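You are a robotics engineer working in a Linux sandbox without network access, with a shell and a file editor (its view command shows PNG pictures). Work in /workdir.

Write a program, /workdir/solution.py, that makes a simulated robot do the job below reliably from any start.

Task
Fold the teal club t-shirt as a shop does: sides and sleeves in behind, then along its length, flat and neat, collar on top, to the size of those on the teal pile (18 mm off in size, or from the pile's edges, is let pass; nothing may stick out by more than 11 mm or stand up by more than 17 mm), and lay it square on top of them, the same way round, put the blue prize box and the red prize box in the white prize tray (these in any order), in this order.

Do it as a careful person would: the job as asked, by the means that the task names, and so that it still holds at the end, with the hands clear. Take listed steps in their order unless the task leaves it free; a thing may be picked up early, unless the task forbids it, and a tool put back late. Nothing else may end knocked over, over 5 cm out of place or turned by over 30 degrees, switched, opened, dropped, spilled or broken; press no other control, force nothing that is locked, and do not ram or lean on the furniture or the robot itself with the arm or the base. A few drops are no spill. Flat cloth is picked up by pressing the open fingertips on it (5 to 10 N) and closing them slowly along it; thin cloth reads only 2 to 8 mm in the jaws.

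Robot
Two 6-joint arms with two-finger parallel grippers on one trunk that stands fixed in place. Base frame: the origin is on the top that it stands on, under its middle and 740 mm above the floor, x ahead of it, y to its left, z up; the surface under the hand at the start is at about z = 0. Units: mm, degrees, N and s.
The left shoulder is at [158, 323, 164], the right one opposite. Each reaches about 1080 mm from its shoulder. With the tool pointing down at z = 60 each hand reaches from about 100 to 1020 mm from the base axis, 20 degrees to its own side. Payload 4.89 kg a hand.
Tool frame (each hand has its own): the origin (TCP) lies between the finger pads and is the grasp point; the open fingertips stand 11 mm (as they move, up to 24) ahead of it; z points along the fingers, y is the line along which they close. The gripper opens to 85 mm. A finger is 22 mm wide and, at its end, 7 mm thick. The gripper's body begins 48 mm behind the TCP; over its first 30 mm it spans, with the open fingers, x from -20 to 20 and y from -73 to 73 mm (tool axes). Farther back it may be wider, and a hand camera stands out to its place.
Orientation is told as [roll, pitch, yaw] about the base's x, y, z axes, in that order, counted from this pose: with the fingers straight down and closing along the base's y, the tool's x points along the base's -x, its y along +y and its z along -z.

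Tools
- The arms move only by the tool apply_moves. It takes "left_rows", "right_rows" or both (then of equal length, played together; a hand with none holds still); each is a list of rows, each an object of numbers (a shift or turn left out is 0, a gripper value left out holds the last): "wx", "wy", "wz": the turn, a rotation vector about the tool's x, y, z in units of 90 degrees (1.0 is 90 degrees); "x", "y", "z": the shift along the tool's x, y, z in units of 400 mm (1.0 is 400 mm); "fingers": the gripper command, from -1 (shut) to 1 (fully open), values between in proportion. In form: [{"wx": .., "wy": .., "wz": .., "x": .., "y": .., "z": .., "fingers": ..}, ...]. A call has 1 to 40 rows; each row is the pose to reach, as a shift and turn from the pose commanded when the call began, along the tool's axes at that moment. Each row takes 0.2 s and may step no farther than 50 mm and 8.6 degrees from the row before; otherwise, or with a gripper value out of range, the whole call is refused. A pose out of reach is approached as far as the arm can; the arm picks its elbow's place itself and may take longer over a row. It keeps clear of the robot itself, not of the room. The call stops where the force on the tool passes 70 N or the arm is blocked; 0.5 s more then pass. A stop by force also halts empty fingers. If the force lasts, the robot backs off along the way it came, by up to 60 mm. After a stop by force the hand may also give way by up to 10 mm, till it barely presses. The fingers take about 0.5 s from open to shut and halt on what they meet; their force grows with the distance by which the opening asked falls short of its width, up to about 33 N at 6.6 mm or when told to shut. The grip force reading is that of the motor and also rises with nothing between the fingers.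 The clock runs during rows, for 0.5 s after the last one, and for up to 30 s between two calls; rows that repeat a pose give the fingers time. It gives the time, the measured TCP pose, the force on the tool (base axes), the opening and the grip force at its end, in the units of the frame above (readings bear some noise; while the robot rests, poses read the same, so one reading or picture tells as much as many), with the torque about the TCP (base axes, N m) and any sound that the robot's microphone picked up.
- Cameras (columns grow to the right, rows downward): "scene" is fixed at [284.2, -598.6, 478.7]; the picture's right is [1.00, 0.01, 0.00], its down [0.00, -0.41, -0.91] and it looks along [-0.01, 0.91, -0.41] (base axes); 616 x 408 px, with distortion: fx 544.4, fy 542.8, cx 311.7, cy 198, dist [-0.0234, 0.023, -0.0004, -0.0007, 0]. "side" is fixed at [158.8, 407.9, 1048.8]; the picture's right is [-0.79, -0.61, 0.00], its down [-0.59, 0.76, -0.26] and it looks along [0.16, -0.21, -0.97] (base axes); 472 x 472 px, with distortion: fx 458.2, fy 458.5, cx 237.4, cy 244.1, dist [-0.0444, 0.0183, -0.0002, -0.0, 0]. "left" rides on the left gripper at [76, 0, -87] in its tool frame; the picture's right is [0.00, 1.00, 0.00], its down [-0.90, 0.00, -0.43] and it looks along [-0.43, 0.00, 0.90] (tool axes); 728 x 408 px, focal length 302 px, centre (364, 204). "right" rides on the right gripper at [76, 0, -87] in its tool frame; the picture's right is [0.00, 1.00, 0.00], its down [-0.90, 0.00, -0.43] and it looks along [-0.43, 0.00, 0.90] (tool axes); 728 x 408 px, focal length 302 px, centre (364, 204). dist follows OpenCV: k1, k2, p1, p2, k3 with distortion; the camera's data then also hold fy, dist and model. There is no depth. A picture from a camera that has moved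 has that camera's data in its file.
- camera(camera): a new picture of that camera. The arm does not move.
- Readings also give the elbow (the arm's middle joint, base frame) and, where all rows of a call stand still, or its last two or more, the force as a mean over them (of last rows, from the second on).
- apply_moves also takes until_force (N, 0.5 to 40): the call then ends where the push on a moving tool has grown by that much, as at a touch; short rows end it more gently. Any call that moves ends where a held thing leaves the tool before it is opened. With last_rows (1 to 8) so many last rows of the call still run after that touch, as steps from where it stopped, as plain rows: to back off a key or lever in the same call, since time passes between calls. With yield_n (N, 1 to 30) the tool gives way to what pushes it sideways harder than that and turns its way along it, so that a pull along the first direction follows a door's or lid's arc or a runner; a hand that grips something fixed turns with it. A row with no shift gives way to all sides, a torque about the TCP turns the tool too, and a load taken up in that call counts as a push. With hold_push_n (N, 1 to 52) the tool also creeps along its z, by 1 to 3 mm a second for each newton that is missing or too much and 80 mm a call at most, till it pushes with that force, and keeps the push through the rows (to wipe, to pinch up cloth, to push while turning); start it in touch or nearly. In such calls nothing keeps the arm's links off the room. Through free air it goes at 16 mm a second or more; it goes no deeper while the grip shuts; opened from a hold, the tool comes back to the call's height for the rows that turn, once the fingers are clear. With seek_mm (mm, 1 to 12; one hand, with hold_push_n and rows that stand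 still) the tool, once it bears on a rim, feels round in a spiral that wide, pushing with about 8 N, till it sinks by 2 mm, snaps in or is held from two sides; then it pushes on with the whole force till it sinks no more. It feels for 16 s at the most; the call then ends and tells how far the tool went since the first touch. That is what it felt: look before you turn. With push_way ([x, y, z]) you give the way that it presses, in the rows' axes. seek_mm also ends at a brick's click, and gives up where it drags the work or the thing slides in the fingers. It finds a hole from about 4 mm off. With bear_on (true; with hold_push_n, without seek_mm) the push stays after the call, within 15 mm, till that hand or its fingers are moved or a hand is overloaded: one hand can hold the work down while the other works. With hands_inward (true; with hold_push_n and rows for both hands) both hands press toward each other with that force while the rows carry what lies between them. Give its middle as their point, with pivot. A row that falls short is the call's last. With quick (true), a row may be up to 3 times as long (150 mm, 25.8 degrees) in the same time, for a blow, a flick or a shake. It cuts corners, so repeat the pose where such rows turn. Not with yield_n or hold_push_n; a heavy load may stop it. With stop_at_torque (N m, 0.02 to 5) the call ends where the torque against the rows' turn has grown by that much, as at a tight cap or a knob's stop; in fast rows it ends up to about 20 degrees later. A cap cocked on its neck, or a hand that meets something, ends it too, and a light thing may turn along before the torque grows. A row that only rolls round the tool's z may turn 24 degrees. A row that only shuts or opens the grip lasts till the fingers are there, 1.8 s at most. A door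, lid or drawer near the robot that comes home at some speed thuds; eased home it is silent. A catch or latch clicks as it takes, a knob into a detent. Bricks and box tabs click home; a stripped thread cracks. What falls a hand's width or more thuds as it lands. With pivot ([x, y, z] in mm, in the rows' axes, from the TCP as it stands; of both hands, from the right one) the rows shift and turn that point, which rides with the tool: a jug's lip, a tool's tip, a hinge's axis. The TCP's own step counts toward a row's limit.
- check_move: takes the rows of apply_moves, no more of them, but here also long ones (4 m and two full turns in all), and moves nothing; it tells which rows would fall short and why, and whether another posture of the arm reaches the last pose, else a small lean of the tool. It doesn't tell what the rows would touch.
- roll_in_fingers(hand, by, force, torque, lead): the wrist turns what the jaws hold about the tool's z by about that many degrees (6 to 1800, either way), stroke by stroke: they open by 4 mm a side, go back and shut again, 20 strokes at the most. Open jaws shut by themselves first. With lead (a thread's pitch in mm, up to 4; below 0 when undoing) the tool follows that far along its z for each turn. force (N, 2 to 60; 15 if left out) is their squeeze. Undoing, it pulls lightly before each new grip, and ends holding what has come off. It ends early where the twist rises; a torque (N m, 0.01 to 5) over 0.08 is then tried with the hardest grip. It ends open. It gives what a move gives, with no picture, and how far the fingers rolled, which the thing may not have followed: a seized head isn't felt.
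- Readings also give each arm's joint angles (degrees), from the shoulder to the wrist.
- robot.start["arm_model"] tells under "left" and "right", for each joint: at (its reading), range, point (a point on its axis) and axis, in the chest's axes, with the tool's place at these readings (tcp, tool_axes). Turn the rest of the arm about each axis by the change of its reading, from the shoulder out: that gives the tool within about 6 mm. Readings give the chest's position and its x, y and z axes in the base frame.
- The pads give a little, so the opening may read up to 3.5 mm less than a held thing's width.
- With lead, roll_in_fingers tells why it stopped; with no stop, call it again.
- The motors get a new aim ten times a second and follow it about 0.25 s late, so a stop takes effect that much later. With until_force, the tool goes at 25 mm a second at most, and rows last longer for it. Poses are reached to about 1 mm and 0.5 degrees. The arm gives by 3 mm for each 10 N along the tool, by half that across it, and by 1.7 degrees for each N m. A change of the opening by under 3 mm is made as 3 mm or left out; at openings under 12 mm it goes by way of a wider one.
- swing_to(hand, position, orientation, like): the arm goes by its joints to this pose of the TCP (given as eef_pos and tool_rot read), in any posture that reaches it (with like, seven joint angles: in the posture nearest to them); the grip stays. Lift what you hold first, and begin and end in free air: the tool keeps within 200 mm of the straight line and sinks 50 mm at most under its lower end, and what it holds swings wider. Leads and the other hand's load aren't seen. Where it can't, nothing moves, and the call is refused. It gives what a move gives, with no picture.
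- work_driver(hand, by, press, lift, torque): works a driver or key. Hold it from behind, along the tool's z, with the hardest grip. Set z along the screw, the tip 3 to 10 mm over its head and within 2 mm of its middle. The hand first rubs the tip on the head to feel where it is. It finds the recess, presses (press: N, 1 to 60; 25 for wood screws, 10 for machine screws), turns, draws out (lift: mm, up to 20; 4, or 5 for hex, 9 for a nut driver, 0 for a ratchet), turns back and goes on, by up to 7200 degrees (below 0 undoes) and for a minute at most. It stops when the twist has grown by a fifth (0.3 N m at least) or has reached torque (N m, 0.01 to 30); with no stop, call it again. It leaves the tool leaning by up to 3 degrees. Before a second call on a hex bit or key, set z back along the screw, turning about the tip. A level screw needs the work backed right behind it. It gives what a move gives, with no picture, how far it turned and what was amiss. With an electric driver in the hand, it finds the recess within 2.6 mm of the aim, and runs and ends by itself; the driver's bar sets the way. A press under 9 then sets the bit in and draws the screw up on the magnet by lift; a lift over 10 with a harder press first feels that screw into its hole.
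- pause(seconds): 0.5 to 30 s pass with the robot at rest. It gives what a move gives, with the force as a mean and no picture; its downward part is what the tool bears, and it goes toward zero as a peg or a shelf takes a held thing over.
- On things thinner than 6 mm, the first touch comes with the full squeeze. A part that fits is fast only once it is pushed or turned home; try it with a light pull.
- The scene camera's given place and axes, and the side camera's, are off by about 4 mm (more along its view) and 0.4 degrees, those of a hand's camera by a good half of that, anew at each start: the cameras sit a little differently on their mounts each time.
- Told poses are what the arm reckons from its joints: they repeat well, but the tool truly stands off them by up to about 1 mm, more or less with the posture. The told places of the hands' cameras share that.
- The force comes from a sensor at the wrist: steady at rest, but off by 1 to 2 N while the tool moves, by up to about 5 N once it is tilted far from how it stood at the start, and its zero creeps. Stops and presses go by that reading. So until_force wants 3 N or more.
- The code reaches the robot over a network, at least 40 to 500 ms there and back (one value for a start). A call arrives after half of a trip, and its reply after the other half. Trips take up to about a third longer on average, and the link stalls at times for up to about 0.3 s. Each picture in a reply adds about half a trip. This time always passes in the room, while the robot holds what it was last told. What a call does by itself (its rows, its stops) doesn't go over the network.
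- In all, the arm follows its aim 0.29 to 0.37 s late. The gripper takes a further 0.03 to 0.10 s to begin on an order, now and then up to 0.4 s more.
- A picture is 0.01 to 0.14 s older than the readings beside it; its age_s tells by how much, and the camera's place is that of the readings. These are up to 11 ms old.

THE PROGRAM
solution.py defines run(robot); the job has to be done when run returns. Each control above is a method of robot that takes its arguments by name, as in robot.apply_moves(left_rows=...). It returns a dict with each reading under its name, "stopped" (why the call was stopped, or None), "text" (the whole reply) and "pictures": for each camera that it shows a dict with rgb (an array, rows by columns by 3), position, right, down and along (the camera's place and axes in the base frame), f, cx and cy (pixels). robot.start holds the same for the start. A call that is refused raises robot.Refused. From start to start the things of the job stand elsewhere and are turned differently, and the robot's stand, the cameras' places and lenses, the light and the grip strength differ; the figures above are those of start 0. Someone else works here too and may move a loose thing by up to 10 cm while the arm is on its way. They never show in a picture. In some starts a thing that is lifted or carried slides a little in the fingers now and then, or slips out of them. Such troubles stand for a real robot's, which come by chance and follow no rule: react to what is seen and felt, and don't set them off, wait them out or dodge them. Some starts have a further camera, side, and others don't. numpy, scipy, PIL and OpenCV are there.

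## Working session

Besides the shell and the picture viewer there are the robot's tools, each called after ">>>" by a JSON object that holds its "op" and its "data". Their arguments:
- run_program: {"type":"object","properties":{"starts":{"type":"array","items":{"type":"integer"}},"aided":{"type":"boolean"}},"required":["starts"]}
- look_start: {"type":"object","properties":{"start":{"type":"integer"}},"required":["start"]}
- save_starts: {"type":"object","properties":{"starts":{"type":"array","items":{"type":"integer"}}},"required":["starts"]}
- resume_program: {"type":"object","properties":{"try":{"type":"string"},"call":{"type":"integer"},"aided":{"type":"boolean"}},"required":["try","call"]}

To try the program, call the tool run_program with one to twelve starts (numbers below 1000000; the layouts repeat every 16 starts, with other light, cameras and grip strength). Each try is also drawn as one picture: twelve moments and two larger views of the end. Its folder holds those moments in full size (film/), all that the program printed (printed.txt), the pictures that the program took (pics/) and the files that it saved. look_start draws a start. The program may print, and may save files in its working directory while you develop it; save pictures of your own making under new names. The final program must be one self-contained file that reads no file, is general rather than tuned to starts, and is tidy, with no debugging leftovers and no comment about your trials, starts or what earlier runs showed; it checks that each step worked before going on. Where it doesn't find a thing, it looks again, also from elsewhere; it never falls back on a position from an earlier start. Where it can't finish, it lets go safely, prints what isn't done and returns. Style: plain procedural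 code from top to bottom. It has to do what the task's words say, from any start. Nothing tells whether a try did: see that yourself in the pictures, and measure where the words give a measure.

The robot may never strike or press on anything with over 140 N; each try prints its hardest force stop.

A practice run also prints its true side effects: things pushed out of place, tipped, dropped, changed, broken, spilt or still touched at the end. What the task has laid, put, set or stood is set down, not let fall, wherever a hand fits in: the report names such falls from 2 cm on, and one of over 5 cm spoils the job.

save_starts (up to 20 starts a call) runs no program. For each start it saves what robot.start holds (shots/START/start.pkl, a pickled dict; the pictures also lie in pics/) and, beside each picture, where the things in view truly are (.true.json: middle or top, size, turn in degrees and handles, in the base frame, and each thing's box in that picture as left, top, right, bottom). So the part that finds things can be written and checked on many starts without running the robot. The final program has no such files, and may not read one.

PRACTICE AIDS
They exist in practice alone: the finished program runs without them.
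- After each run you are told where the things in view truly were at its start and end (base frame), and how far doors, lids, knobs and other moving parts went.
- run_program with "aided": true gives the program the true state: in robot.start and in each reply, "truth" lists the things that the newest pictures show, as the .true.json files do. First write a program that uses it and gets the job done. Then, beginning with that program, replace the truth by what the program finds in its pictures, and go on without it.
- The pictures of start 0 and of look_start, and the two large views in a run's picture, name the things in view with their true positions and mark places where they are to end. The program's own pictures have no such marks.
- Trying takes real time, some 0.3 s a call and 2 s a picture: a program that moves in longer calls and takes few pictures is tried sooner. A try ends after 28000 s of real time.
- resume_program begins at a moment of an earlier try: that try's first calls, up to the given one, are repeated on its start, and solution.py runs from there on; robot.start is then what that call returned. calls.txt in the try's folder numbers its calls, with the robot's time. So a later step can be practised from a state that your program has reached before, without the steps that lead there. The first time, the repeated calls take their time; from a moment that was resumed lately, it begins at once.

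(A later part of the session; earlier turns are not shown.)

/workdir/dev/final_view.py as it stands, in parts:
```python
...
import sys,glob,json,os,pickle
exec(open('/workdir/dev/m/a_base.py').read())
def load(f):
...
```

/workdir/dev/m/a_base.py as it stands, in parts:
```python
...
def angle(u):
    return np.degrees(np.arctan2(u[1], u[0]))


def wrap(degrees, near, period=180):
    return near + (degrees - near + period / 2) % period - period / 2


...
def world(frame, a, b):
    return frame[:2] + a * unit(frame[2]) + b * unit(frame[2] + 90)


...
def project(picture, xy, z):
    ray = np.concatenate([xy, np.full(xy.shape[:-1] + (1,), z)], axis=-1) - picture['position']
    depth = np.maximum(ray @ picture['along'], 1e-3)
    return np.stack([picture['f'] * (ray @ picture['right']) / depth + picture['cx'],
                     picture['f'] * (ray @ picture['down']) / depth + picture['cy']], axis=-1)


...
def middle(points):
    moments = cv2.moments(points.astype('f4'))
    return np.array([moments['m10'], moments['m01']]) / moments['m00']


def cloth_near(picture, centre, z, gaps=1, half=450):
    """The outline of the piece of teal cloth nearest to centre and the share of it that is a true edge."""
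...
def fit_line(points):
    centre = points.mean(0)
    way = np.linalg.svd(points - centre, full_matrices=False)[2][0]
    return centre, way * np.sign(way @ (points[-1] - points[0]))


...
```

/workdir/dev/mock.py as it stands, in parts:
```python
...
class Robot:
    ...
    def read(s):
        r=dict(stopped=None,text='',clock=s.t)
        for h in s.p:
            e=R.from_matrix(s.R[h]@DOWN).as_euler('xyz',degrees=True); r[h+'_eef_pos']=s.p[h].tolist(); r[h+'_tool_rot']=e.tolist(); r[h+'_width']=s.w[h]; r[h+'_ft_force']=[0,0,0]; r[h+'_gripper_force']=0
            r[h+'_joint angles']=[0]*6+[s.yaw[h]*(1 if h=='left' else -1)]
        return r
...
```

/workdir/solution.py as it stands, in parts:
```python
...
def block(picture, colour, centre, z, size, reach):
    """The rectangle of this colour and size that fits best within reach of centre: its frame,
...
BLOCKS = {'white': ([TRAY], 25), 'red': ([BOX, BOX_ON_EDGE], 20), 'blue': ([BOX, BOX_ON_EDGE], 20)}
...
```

View /workdir/v/t.png

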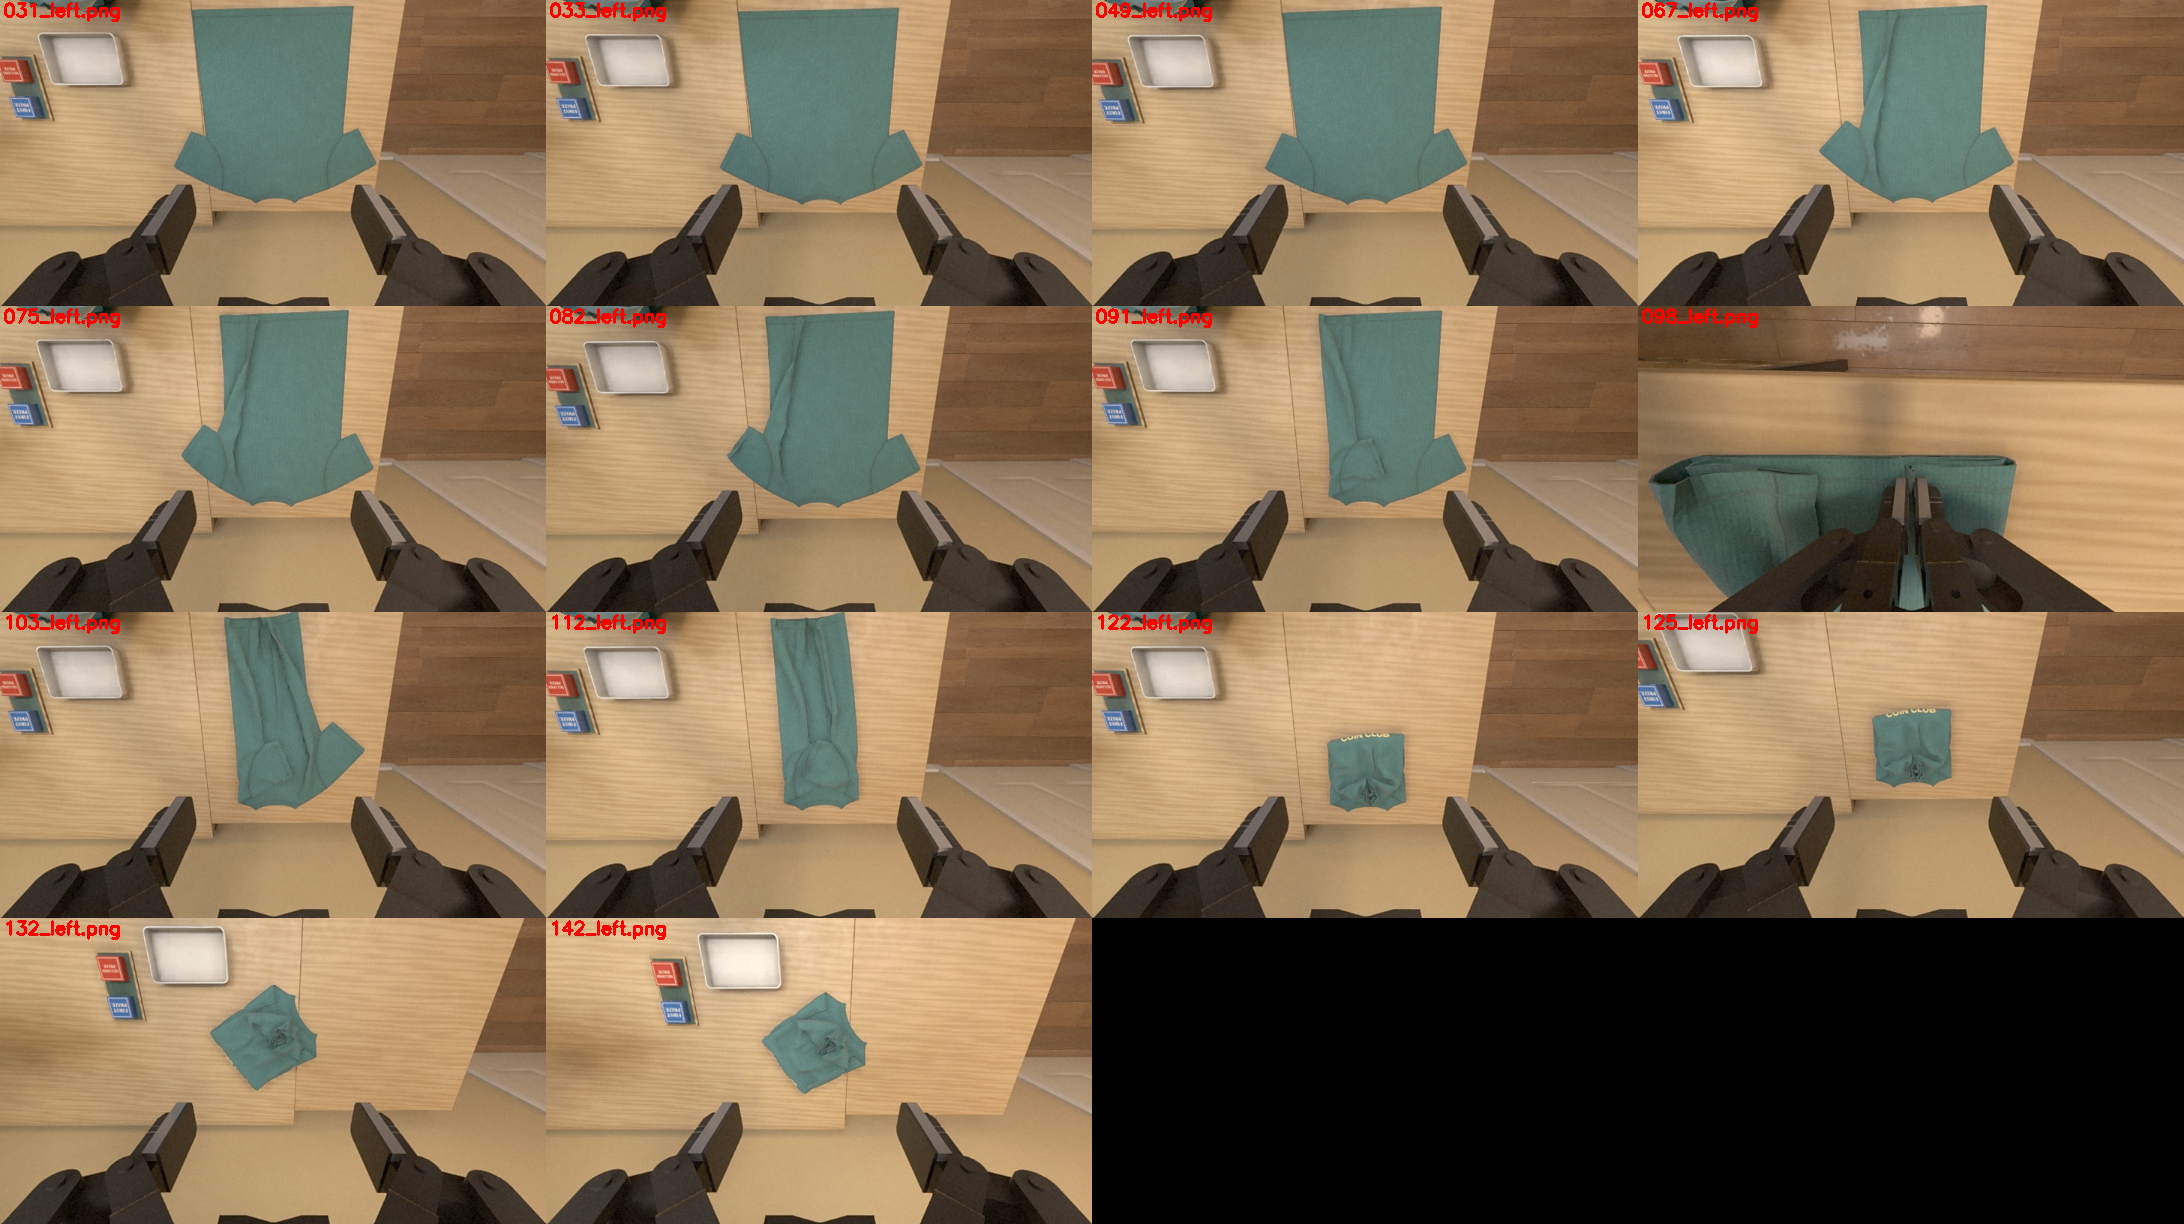

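```bash
cd /workdir; python3 - <<'E'
import glob,cv2,numpy as np
ims=[]
for n,k in ((239,6),(243,8)):
  fs=sorted(glob.glob('/workdir/runs/039_start%d/pics/*_right.png'%n))[-k:]
  for f in fs:
    im=cv2.imread(f); im=(255*(im/255.)**0.7).astype('u1'); im=cv2.resize(im,(480,269)); cv2.putText(im,'%d '%n+f.split('/')[-1],(3,16),0,0.6,(0,0,255),2); ims.append(im)
  ims+=[0*ims[0]]*(-len(ims)%4)
cv2.imwrite('/workdir/v/t.png',np.vstack([np.hstack(ims[i:i+4]) for i in range(0,len(ims),4)]))
E
```

```text
(no output)
```

View /workdir/v/t.png

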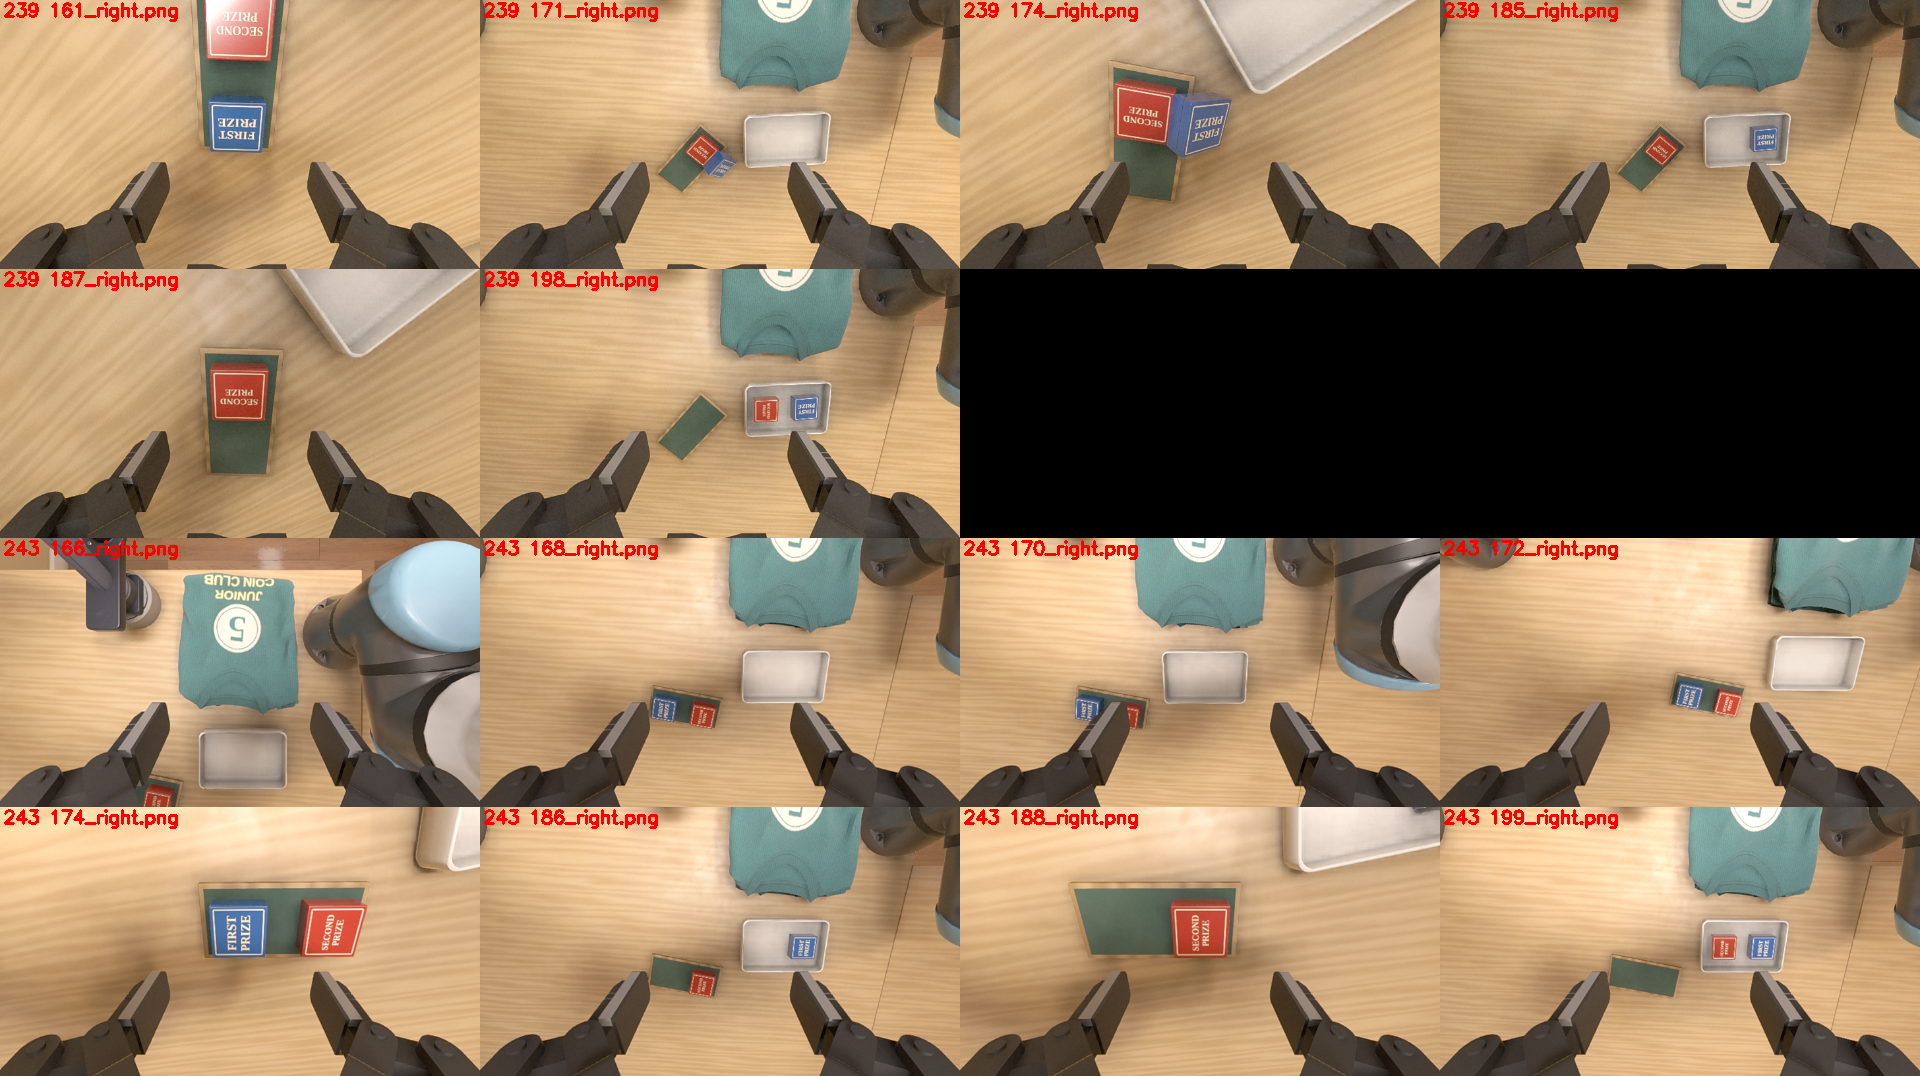

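View /workdir/runs/039_start238/film.png

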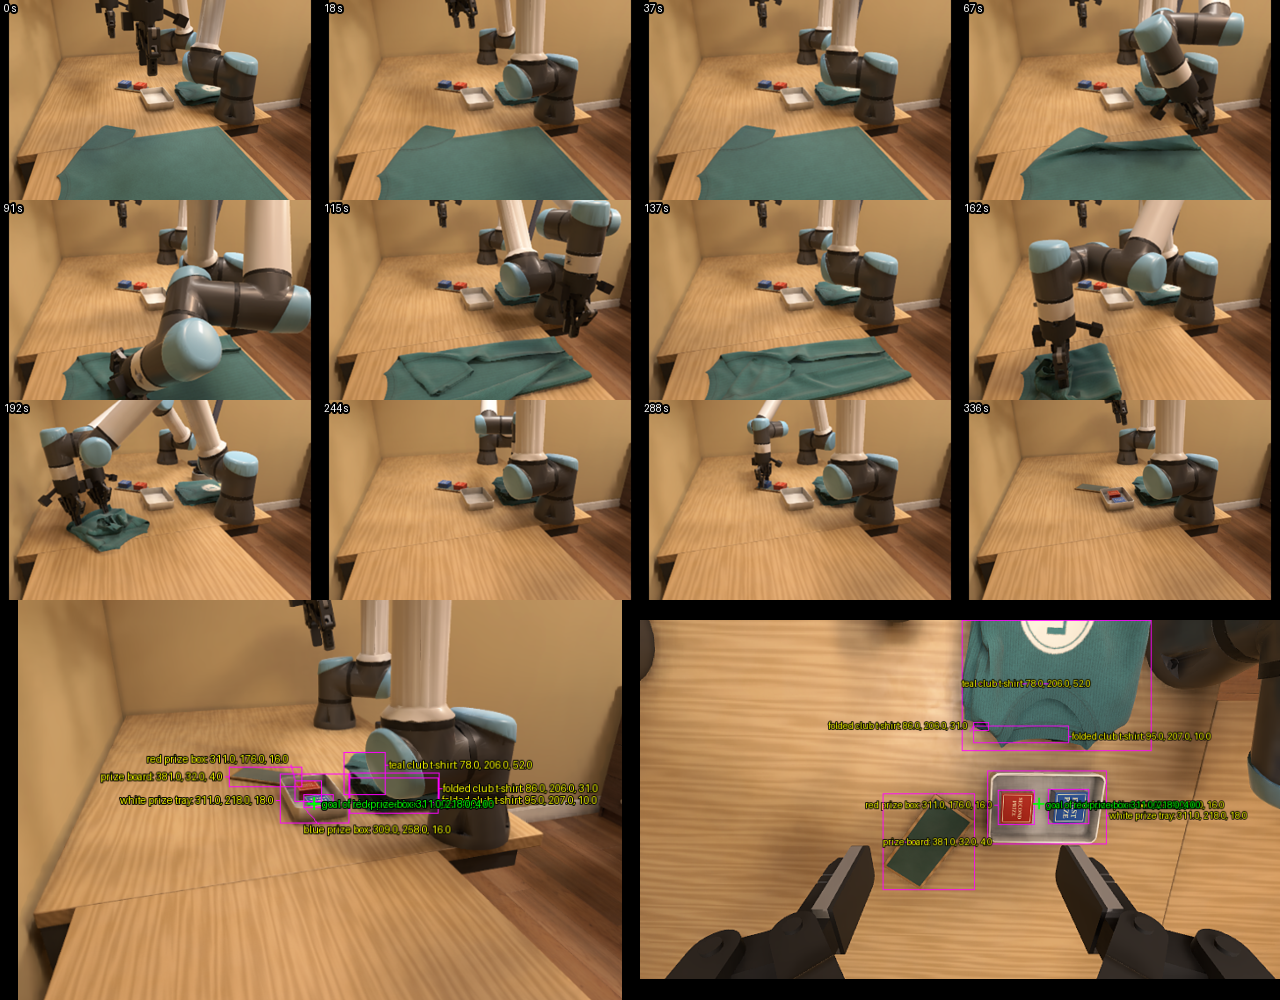

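```bash
cd /workdir; cat > dev/fits.py <<'E'
import sys,glob,json
exec(open('/workdir/solution.py').read())
def load(f):
    p={k:np.array(v) if isinstance(v,list) else v for k,v in json.load(open(f)).items()}; p['rgb']=cv2.imread(f[:-5]+'.png')[:,:,::-1].copy(); return p
def one(d):
    fs=sorted(glob.glob(d+'/pics/*_right.json'))[6:]; out=[]
    for f in fs:
        p=load(f); z=p['position'][2]
        if abs(z-420)<5 and abs(p['along'][2]+0.965)<0.01:
            c=p['position'][:2]+(130,0); out.append(f[-14:-11]+' '+'/'.join('%.2f(%.2f)'%block(p,col,c,BLOCKS[col][1],BLOCKS[col][0][0],240)[1:] for col in('white','blue','red')))
    return d[-12:]+' '+' | '.join(out)
from multiprocessing import Pool
for s in Pool(4).imap(one,sorted(d for r in sys.argv[1:] for d in glob.glob('/workdir/runs/%s*'%r))): print(s,flush=True)
E
time python3 dev/fits.py 039
```

```text
039_start233 164 0.88(0.86)/0.96(1.00)/0.99(1.00) | 178 0.89(0.86)/0.94(0.98)/0.99(1.00) | 192 0.86(0.86)/0.98(0.96)/0.99(1.00)
039_start237 176 0.90(0.88)/0.91(1.00)/0.90(1.00) | 189 0.88(0.88)/0.97(1.00)/0.91(1.00) | 203 0.89(0.88)/0.98(1.00)/0.98(1.00)
039_start238 159 0.89(0.87)/0.92(1.00)/0.90(1.00) | 173 0.90(0.87)/0.98(1.00)/0.90(1.00) | 186 0.88(0.87)/0.96(0.99)/0.98(1.00)
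039_start239 159 0.89(0.87)/0.93(1.00)/0.92(1.00) | 171 0.88(0.88)/0.79(1.00)/0.94(1.00) | 185 0.89(0.88)/0.99(1.00)/0.93(1.00) | 198 0.90(0.88)/0.99(0.99)/0.99(1.00)
039_start240 173 0.89(0.88)/0.89(1.00)/0.90(1.00) | 187 0.87(0.88)/0.96(1.00)/0.91(1.00) | 200 0.88(0.88)/0.99(1.00)/0.99(1.00)
039_start241 184 0.93(0.85)/0.92(1.00)/0.87(1.00) | 198 0.93(0.85)/0.95(0.92)/0.85(1.00) | 211 0.92(0.85)/0.95(0.91)/0.98(1.00)
039_start242 168 0.94(0.86)/0.98(1.00)/0.99(1.00) | 182 0.95(0.86)/0.93(0.99)/0.99(1.00) | 195 0.95(0.86)/0.98(0.96)/0.99(0.99)
039_start243 168 0.90(0.88)/0.94(0.79)/0.85(1.00) | 170 0.91(1.00)/0.81(0.59)/0.73(0.49) | 172 0.50(1.00)/0.98(1.00)/0.91(0.90) | 186 0.89(0.88)/0.98(0.99)/0.87(1.00) | 199 0.88(0.88)/0.96(1.00)/0.96(1.00)
039_start244 158 0.84(0.87)/0.97(1.00)/0.89(1.00) | 171 0.84(0.87)/0.95(0.97)/0.87(1.00) | 185 0.83(0.87)/0.98(0.97)/0.99(0.98)
039_start245 165 0.91(0.88)/0.97(1.00)/0.89(0.92) | 179 0.93(0.88)/0.96(1.00)/0.89(0.93) | 192 0.92(0.88)/0.96(1.00)/0.97(1.00)
039_start246 210 0.97(0.88)/0.96(1.00)/0.96(1.00) | 223 0.94(0.88)/0.98(1.00)/0.96(1.00) | 236 0.96(0.88)/0.98(1.00)/0.98(1.00)
039_start247 173 0.85(1.00)/0.98(1.00)/0.97(1.00) | 186 0.82(1.00)/0.96(1.00)/0.97(1.00) | 200 0.86(1.00)/0.98(1.00)/0.98(1.00)
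real	0m15.494s
user	0m29.263s
sys	0m0.797s
```

```bash
cd /workdir; python3 - <<'E'
import glob,re
for d in sorted(glob.glob('runs/0[23]*_*')):
    try: L=open(d+'/log.txt').read().split('\n')
    except: continue
    k=[i for i,l in enumerate(L) if l.startswith('SQUARE')]
    if not k: continue
    out=[]
    for i,l in enumerate(L[k[0]:],k[0]):
        m=re.search(r' r q=(\[.*?\]).* w=([\d.]+)',l)
        if m and ('STOP' in l or 'left the' in l or 'thud' in l.lower()):
            q=eval(m.group(1)); out.append('%.0f%s'%(q[2],'' if 'touch' in l or 'push' in l else ' ['+l[l.find('STOP'):][:110]+']'))
    print(d[5:],out)
E
```

```text
032_start164 ['29 [STOP stopped in row 16 (right hand): the force on the tool changed by as much as was asked; the commanded pose]', '28 [STOP stopped in row 17 (right hand): the force on the tool changed by as much as was asked; the commanded pose]']
032_start165 ['28 [STOP stopped in row 17 (right hand): the force on the tool changed by as much as was asked; the commanded pose]', '28 [STOP stopped in row 16 (right hand): the force on the tool changed by as much as was asked; the commanded pose]']
032_start166 ['28 [STOP stopped in row 16 (right hand): the force on the tool changed by as much as was asked; the commanded pose]', '28 [STOP stopped in row 17 (right hand): the force on the tool changed by as much as was asked; the commanded pose]']
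032_start167 ['29 [STOP stopped in row 17 (right hand): the force on the tool changed by as much as was asked; the commanded pose]', '33 [STOP stopped in row 16 (right hand): the force on the tool changed by as much as was asked; the commanded pose]']
032_start168 ['28 [STOP stopped in row 17 (right hand): the force on the tool changed by as much as was asked; the commanded pose]', '29 [STOP stopped in row 17 (right hand): the force on the tool changed by as much as was asked; the commanded pose]']
032_start169 ['28 [STOP stopped in row 17 (right hand): the force on the tool changed by as much as was asked; the commanded pose]', '28 [STOP stopped in row 16 (right hand): the force on the tool changed by as much as was asked; the commanded pose]']
032_start170 ['33 [STOP stopped in row 15 (right hand): the force on the tool changed by as much as was asked; the commanded pose]', '32 [STOP stopped in row 16 (right hand): the force on the tool changed by as much as was asked; the commanded pose]']
032_start171 ['28 [STOP stopped in row 16 (right hand): the force on the tool changed by as much as was asked; the commanded pose]', '28 [STOP stopped in row 16 (right hand): the force on the tool changed by as much as was asked; the commanded pose]']
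032_start172 ['38 [STOP stopped in row 14 (right hand): the force on the tool changed by as much as was asked; the commanded pose]', '35 [STOP stopped in row 15 (right hand): the force on the tool changed by as much as was asked; the commanded pose]']
032_start173 ['29 [STOP stopped in row 17 (right hand): the force on the tool changed by as much as was asked; the commanded pose]', '29 [STOP stopped in row 16 (right hand): the force on the tool changed by as much as was asked; the commanded pose]']
032_start174 ['29 [STOP stopped in row 16 (right hand): the force on the tool changed by as much as was asked; the commanded pose]', '28 [STOP stopped in row 16 (right hand): the force on the tool changed by as much as was asked; the commanded pose]']
032_start175 ['28 [STOP stopped in row 17 (right hand): the force on the tool changed by as much as was asked; the commanded pose]', '28 [STOP stopped in row 17 (right hand): the force on the tool changed by as much as was asked; the commanded pose]']
033_start176 ['28 [STOP stopped in row 17 (right hand): the force on the tool changed by as much as was asked; the commanded pose]', '28 [STOP stopped in row 16 (right hand): the force on the tool changed by as much as was asked; the commanded pose]']
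033_start177 ['83 [STOP stopped in row 8 (right hand): the held thing left the tool; the commanded pose is now the measured one ]', '37 [STOP stopped in row 15 (right hand): the force on the tool changed by as much as was asked; the commanded pose]', '45 [STOP stopped in row 7 (right hand): the force on the tool changed by as much as was asked; the commanded pose ]', '38 [STOP stopped in row 14 (right hand): the force on the tool changed by as much as was asked; the commanded pose]']
033_start178 ['29 [STOP stopped in row 16 (right hand): the force on the tool changed by as much as was asked; the commanded pose]', '28 [STOP stopped in row 16 (right hand): the force on the tool changed by as much as was asked; the commanded pose]']
033_start179 ['28 [STOP stopped in row 17 (right hand): the force on the tool changed by as much as was asked; the commanded pose]', '29 [STOP stopped in row 16 (right hand): the force on the tool changed by as much as was asked; the commanded pose]']
033_start180 ['28 [STOP stopped in row 16 (right hand): the force on the tool changed by as much as was asked; the commanded pose]', '28 [STOP stopped in row 16 (right hand): the force on the tool changed by as much as was asked; the commanded pose]']
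033_start181 ['28 [STOP stopped in row 16 (right hand): the force on the tool changed by as much as was asked; the commanded pose]', '28 [STOP stopped in row 16 (right hand): the force on the tool changed by as much as was asked; the commanded pose]']
033_start183 ['28 [STOP stopped in row 17 (right hand): the force on the tool changed by as much as was asked; the commanded pose]', '29 [STOP stopped in row 17 (right hand): the force on the tool changed by as much as was asked; the commanded pose]']
033_start184 ['28 [STOP stopped in row 16 (right hand): the force on the tool changed by as much as was asked; the commanded pose]', '29 [STOP stopped in row 17 (right hand): the force on the tool changed by as much as was asked; the commanded pose]']
033_start185 ['39 [STOP stopped in row 14 (right hand): the force on the tool changed by as much as was asked; the commanded pose]', '28 [STOP stopped in row 17 (right hand): the force on the tool changed by as much as was asked; the commanded pose]']
033_start186 ['29 [STOP stopped in row 17 (right hand): the force on the tool changed by as much as was asked; the commanded pose]', '29 [STOP stopped in row 16 (right hand): the force on the tool changed by as much as was asked; the commanded pose]']
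033_start187 ['28 [STOP stopped in row 16 (right hand): the force on the tool changed by as much as was asked; the commanded pose]', '36 [STOP stopped in row 15 (right hand): the force on the tool changed by as much as was asked; the commanded pose]']
035_start188 ['28 [STOP stopped in row 17 (right hand): the force on the tool changed by as much as was asked; the commanded pose]', '29 [STOP stopped in row 16 (right hand): the force on the tool changed by as much as was asked; the commanded pose]']
035_start189 ['29 [STOP stopped in row 16 (right hand): the force on the tool changed by as much as was asked; the commanded pose]', '28 [STOP stopped in row 16 (right hand): the force on the tool changed by as much as was asked; the commanded pose]']
035_start190 ['29 [STOP stopped in row 17 (right hand): the force on the tool changed by as much as was asked; the commanded pose]', '28 [STOP stopped in row 17 (right hand): the force on the tool changed by as much as was asked; the commanded pose]']
035_start191 ['29 [STOP stopped in row 17 (right hand): the force on the tool changed by as much as was asked; the commanded pose]', '29 [STOP stopped in row 17 (right hand): the force on the tool changed by as much as was asked; the commanded pose]']
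035_start192 ['28 [STOP stopped in row 17 (right hand): the force on the tool changed by as much as was asked; the commanded pose]', '29 [STOP stopped in row 16 (right hand): the force on the tool changed by as much as was asked; the commanded pose]']
035_start193 ['28 [STOP stopped in row 17 (right hand): the force on the tool changed by as much as was asked; the commanded pose]', '28 [STOP stopped in row 17 (right hand): the force on the tool changed by as much as was asked; the commanded pose]']
035_start194 ['28 [STOP stopped in row 17 (right hand): the force on the tool changed by as much as was asked; the commanded pose]', '29 [STOP stopped in row 17 (right hand): the force on the tool changed by as much as was asked; the commanded pose]']
035_start195 ['42 [STOP stopped in row 16 (right hand): the force on the tool changed by as much as was asked; the commanded pose]', '28 [STOP stopped in row 16 (right hand): the force on the tool changed by as much as was asked; the commanded pose]']
035_start196 ['28 [STOP stopped in row 16 (right hand): the force on the tool changed by as much as was asked; the commanded pose]', '28 [STOP stopped in row 17 (right hand): the force on the tool changed by as much as was asked; the commanded pose]']
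035_start197 ['29 [STOP stopped in row 17 (right hand): the force on the tool changed by as much as was asked; the commanded pose]', '29 [STOP stopped in row 16 (right hand): the force on the tool changed by as much as was asked; the commanded pose]']
035_start198 ['42 [STOP stopped in row 13 (right hand): the force on the tool changed by as much as was asked; the commanded pose]', '28 [STOP stopped in row 17 (right hand): the force on the tool changed by as much as was asked; the commanded pose]']
035_start199 ['34 [STOP stopped in row 15 (right hand): the force on the tool changed by as much as was asked; the commanded pose]', '33 [STOP stopped in row 15 (right hand): the force on the tool changed by as much as was asked; the commanded pose]']
036_start200 ['32 [STOP stopped in row 17 (right hand): the force on the tool changed by as much as was asked; the commanded pose]', '28 [STOP stopped in row 17 (right hand): the force on the tool changed by as much as was asked; the commanded pose]']
036_start201 ['28 [STOP stopped in row 16 (right hand): the force on the tool changed by as much as was asked; the commanded pose]', '29 [STOP stopped in row 16 (right hand): the force on the tool changed by as much as was asked; the commanded pose]']
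036_start202 ['28 [STOP stopped in row 17 (right hand): the force on the tool changed by as much as was asked; the commanded pose]', '28 [STOP stopped in row 16 (right hand): the force on the tool changed by as much as was asked; the commanded pose]']
036_start203 ['84 [STOP stopped in row 4 (right hand): the held thing left the tool; the commanded pose is now the measured one ]', '35 [STOP stopped in row 16 (right hand): the force on the tool changed by as much as was asked; the commanded pose]', '28 [STOP stopped in row 16 (right hand): the force on the tool changed by as much as was asked; the commanded pose]']
036_start204 ['84 [STOP stopped in row 4 (right hand): the held thing left the tool; the commanded pose is now the measured one ]', '29 [STOP stopped in row 17 (right hand): the force on the tool changed by as much as was asked; the commanded pose]', '84 [STOP stopped in row 5 (right hand): the held thing left the tool; the commanded pose is now the measured one ]', '29 [STOP stopped in row 17 (right hand): the force on the tool changed by as much as was asked; the commanded pose]']
036_start205 ['28 [STOP stopped in row 17 (right hand): the force on the tool changed by as much as was asked; the commanded pose]', '28 [STOP stopped in row 17 (right hand): the force on the tool changed by as much as was asked; the commanded pose]']
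036_start206 ['35 [STOP stopped in row 15 (right hand): the force on the tool changed by as much as was asked; the commanded pose]', '28 [STOP stopped in row 16 (right hand): the force on the tool changed by as much as was asked; the commanded pose]']
036_start207 ['28 [STOP stopped in row 17 (right hand): the force on the tool changed by as much as was asked; the commanded pose]', '28 [STOP stopped in row 17 (right hand): the force on the tool changed by as much as was asked; the commanded pose]']
036_start208 ['28 [STOP stopped in row 17 (right hand): the force on the tool changed by as much as was asked; the commanded pose]', '28 [STOP stopped in row 16 (right hand): the force on the tool changed by as much as was asked; the commanded pose]']
036_start209 ['29 [STOP stopped in row 16 (right hand): the force on the tool changed by as much as was asked; the commanded pose]', '28 [STOP stopped in row 17 (right hand): the force on the tool changed by as much as was asked; the commanded pose]']
036_start210 ['28 [STOP stopped in row 17 (right hand): the force on the tool changed by as much as was asked; the commanded pose]', '28 [STOP stopped in row 17 (right hand): the force on the tool changed by as much as was asked; the commanded pose]']
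036_start211 ['28 [STOP stopped in row 16 (right hand): the force on the tool changed by as much as was asked; the commanded pose]', '45 [STOP stopped in row 12 (right hand): the force on the tool changed by as much as was asked; the commanded pose]']
037_start212 ['28 [STOP stopped in row 16 (right hand): the force on the tool changed by as much as was asked; the commanded pose]', '28 [STOP stopped in row 17 (right hand): the force on the tool changed by as much as was asked; the commanded pose]']
037_start213 ['29 [STOP stopped in row 16 (right hand): the force on the tool changed by as much as was asked; the commanded pose]', '35 [STOP stopped in row 15 (right hand): the force on the tool changed by as much as was asked; the commanded pose]']
037_start214 ['28 [STOP stopped in row 17 (right hand): the force on the tool changed by as much as was asked; the commanded pose]', '28 [STOP stopped in row 17 (right hand): the force on the tool changed by as much as was asked; the commanded pose]']
037_start215 ['28 [STOP stopped in row 17 (right hand): the force on the tool changed by as much as was asked; the commanded pose]', '28 [STOP stopped in row 17 (right hand): the force on the tool changed by as much as was asked; the commanded pose]']
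037_start216 ['84 [STOP stopped in row 5 (right hand): the held thing left the tool; the commanded pose is now the measured one ]', '46 [STOP stopped in row 7 (right hand): the force on the tool changed by as much as was asked; the commanded pose ]', '42 [STOP stopped in row 7 (right hand): the force on the tool changed by as much as was asked; the commanded pose ]', '28 [STOP stopped in row 16 (right hand): the force on the tool changed by as much as was asked; the commanded pose]', '28 [STOP stopped in row 17 (right hand): the force on the tool changed by as much as was asked; the commanded pose]']
037_start217 ['28 [STOP stopped in row 17 (right hand): the force on the tool changed by as much as was asked; the commanded pose]', '46 [STOP stopped in row 7 (right hand): the force on the tool changed by as much as was asked; the commanded pose ]', '29 [STOP stopped in row 16 (right hand): the force on the tool changed by as much as was asked; the commanded pose]']
037_start218 ['28 [STOP stopped in row 17 (right hand): the force on the tool changed by as much as was asked; the commanded pose]', '28 [STOP stopped in row 17 (right hand): the force on the tool changed by as much as was asked; the commanded pose]']
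037_start219 ['28 [STOP stopped in row 17 (right hand): the force on the tool changed by as much as was asked; the commanded pose]', '29 [STOP stopped in row 16 (right hand): the force on the tool changed by as much as was asked; the commanded pose]']
037_start220 ['28 [STOP stopped in row 16 (right hand): the force on the tool changed by as much as was asked; the commanded pose]', '29 [STOP stopped in row 16 (right hand): the force on the tool changed by as much as was asked; the commanded pose]']
037_start221 ['29 [STOP stopped in row 17 (right hand): the force on the tool changed by as much as was asked; the commanded pose]', '28 [STOP stopped in row 16 (right hand): the force on the tool changed by as much as was asked; the commanded pose]']
037_start222 ['28 [STOP stopped in row 17 (right hand): the force on the tool changed by as much as was asked; the commanded pose]', '42 [STOP stopped in row 13 (right hand): the force on the tool changed by as much as was asked; the commanded pose]']
037_start225 ['28 [STOP stopped in row 16 (right hand): the force on the tool changed by as much as was asked; the commanded pose]', '29 [STOP stopped in row 17 (right hand): the force on the tool changed by as much as was asked; the commanded pose]']
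038_start223 ['39 [STOP stopped in row 14 (right hand): the force on the tool changed by as much as was asked; the commanded pose]', '28 [STOP stopped in row 17 (right hand): the force on the tool changed by as much as was asked; the commanded pose]']
038_start224 ['32 [STOP stopped in row 15 (right hand): the force on the tool changed by as much as was asked; the commanded pose]', '28 [STOP stopped in row 16 (right hand): the force on the tool changed by as much as was asked; the commanded pose]']
038_start226 ['28 [STOP stopped in row 17 (right hand): the force on the tool changed by as much as was asked; the commanded pose]', '28 [STOP stopped in row 17 (right hand): the force on the tool changed by as much as was asked; the commanded pose]']
038_start227 ['33 [STOP stopped in row 16 (right hand): the force on the tool changed by as much as was asked; the commanded pose]', '29 [STOP stopped in row 17 (right hand): the force on the tool changed by as much as was asked; the commanded pose]']
038_start228 ['28 [STOP stopped in row 17 (right hand): the force on the tool changed by as much as was asked; the commanded pose]', '29 [STOP stopped in row 17 (right hand): the force on the tool changed by as much as was asked; the commanded pose]']
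038_start229 ['28 [STOP stopped in row 17 (right hand): the force on the tool changed by as much as was asked; the commanded pose]', '29 [STOP stopped in row 16 (right hand): the force on the tool changed by as much as was asked; the commanded pose]']
038_start230 ['29 [STOP stopped in row 17 (right hand): the force on the tool changed by as much as was asked; the commanded pose]', '28 [STOP stopped in row 16 (right hand): the force on the tool changed by as much as was asked; the commanded pose]']
038_start231 ['28 [STOP stopped in row 16 (right hand): the force on the tool changed by as much as was asked; the commanded pose]', '28 [STOP stopped in row 16 (right hand): the force on the tool changed by as much as was asked; the commanded pose]']
038_start232 ['28 [STOP stopped in row 17 (right hand): the force on the tool changed by as much as was asked; the commanded pose]', '28 [STOP stopped in row 17 (right hand): the force on the tool changed by as much as was asked; the commanded pose]']
038_start234 ['28 [STOP stopped in row 17 (right hand): the force on the tool changed by as much as was asked; the commanded pose]', '45 [STOP stopped in row 12 (right hand): the force on the tool changed by as much as was asked; the commanded pose]']
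038_start235 ['29 [STOP stopped in row 16 (right hand): the force on the tool changed by as much as was asked; the commanded pose]', '28 [STOP stopped in row 16 (right hand): the force on the tool changed by as much as was asked; the commanded pose]']
038_start236 ['28 [STOP stopped in row 17 (right hand): the force on the tool changed by as much as was asked; the commanded pose]', '28 [STOP stopped in row 17 (right hand): the force on the tool changed by as much as was asked; the commanded pose]']
```

```bash
cd /workdir; python3 - <<'E'
import pickle,glob
E=pickle.load(open('runs/038_start234/endp.pkl','rb'))
for o in E['truth']:
    if 'shirt' in o['name']: print(o)
E
```

```text
{'name': 'teal club t-shirt', 'centre': [77.0, 212.0, 54.0], 'corners': [[-29.0, 299.0, 58.0], [-27.0, 103.0, 63.0], [205.0, 127.0, 43.0], [184.0, 329.0, 54.0]], 'top_z': 73.0, 'own_corners': [[191.0, 292.0, 52.0], [184.0, 168.0, 49.0], [96.0, 277.0, 56.0], [139.0, 177.0, 63.0]], 'lies_open': 0.28, 'neck': [205.0, 212.0, 42.0]}
{'name': 'folded club t-shirt', 'centre': [82.0, 217.0, 31.0], 'size': [215.0, 244.0, 21.0], 'yaw': -85.0, 'tilt': 0, 'foot_top_z': [21.0, 41.0]}
{'name': 'folded club t-shirt', 'centre': [94.0, 226.0, 10.0], 'size': [215.0, 244.0, 21.0], 'yaw': -87.0, 'tilt': 0, 'foot_top_z': [-2.0, 22.0]}
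```

```bash
cd /workdir; cat > dev/final_strips.py <<'E'
#!/usr/bin/env python3
# the strip before the half fold and the packet after it, from the left camera's pictures of unaided tries
import sys,glob,json,os
exec(open('/workdir/dev/m/a_base.py').read())
def load(f):
    p={k:np.array(v) if isinstance(v,list) else v for k,v in json.load(open(f)).items()}; p['rgb']=cv2.imread(f[:-5]+'.png')[:,:,::-1].copy(); return p
out=[]
for d in sorted(glob.glob('/workdir/runs/%s*'%sys.argv[1])):
    last=None
    for f in sorted(glob.glob(d+'/pics/*_left.json'))[4:]:
        p=load(f)
        if p['position'][2]<450: continue
        pts,_=cloth_near(p,np.array([450.,640]),3)
        if pts is None: continue
        if np.ptp(pts[:,0])>400: last=(p,pts)
        else: break
    p,pts=last; c=middle(pts); w=fit_line(pts)[1]; fr=np.r_[c,wrap(angle(w),0)]
    A,B=np.meshgrid(np.arange(270,-260,-0.8),np.arange(130,-130,-0.8),indexing='ij')
    g=cv2.remap(cv2.cvtColor(p['rgb'],cv2.COLOR_RGB2GRAY),project(p,world(fr,A[...,None],B[...,None]),8).astype('f4'),None,cv2.INTER_CUBIC).astype('f4')
    m=np.median(g[200:500,100:220]); im=cv2.cvtColor(np.clip((g/m-0.55)*330,0,255).astype('u1'),cv2.COLOR_GRAY2BGR); cv2.putText(im,d[-3:],(3,16),0,0.6,(0,0,255),2); out.append(im)
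out+=[0*out[0]]*(-len(out)%6)
cv2.imwrite('/workdir/v/t.png',np.vstack([np.hstack(out[i:i+6]) for i in range(0,len(out),6)]))
E
python3 dev/final_strips.py 039
```

```text
(no output)
```

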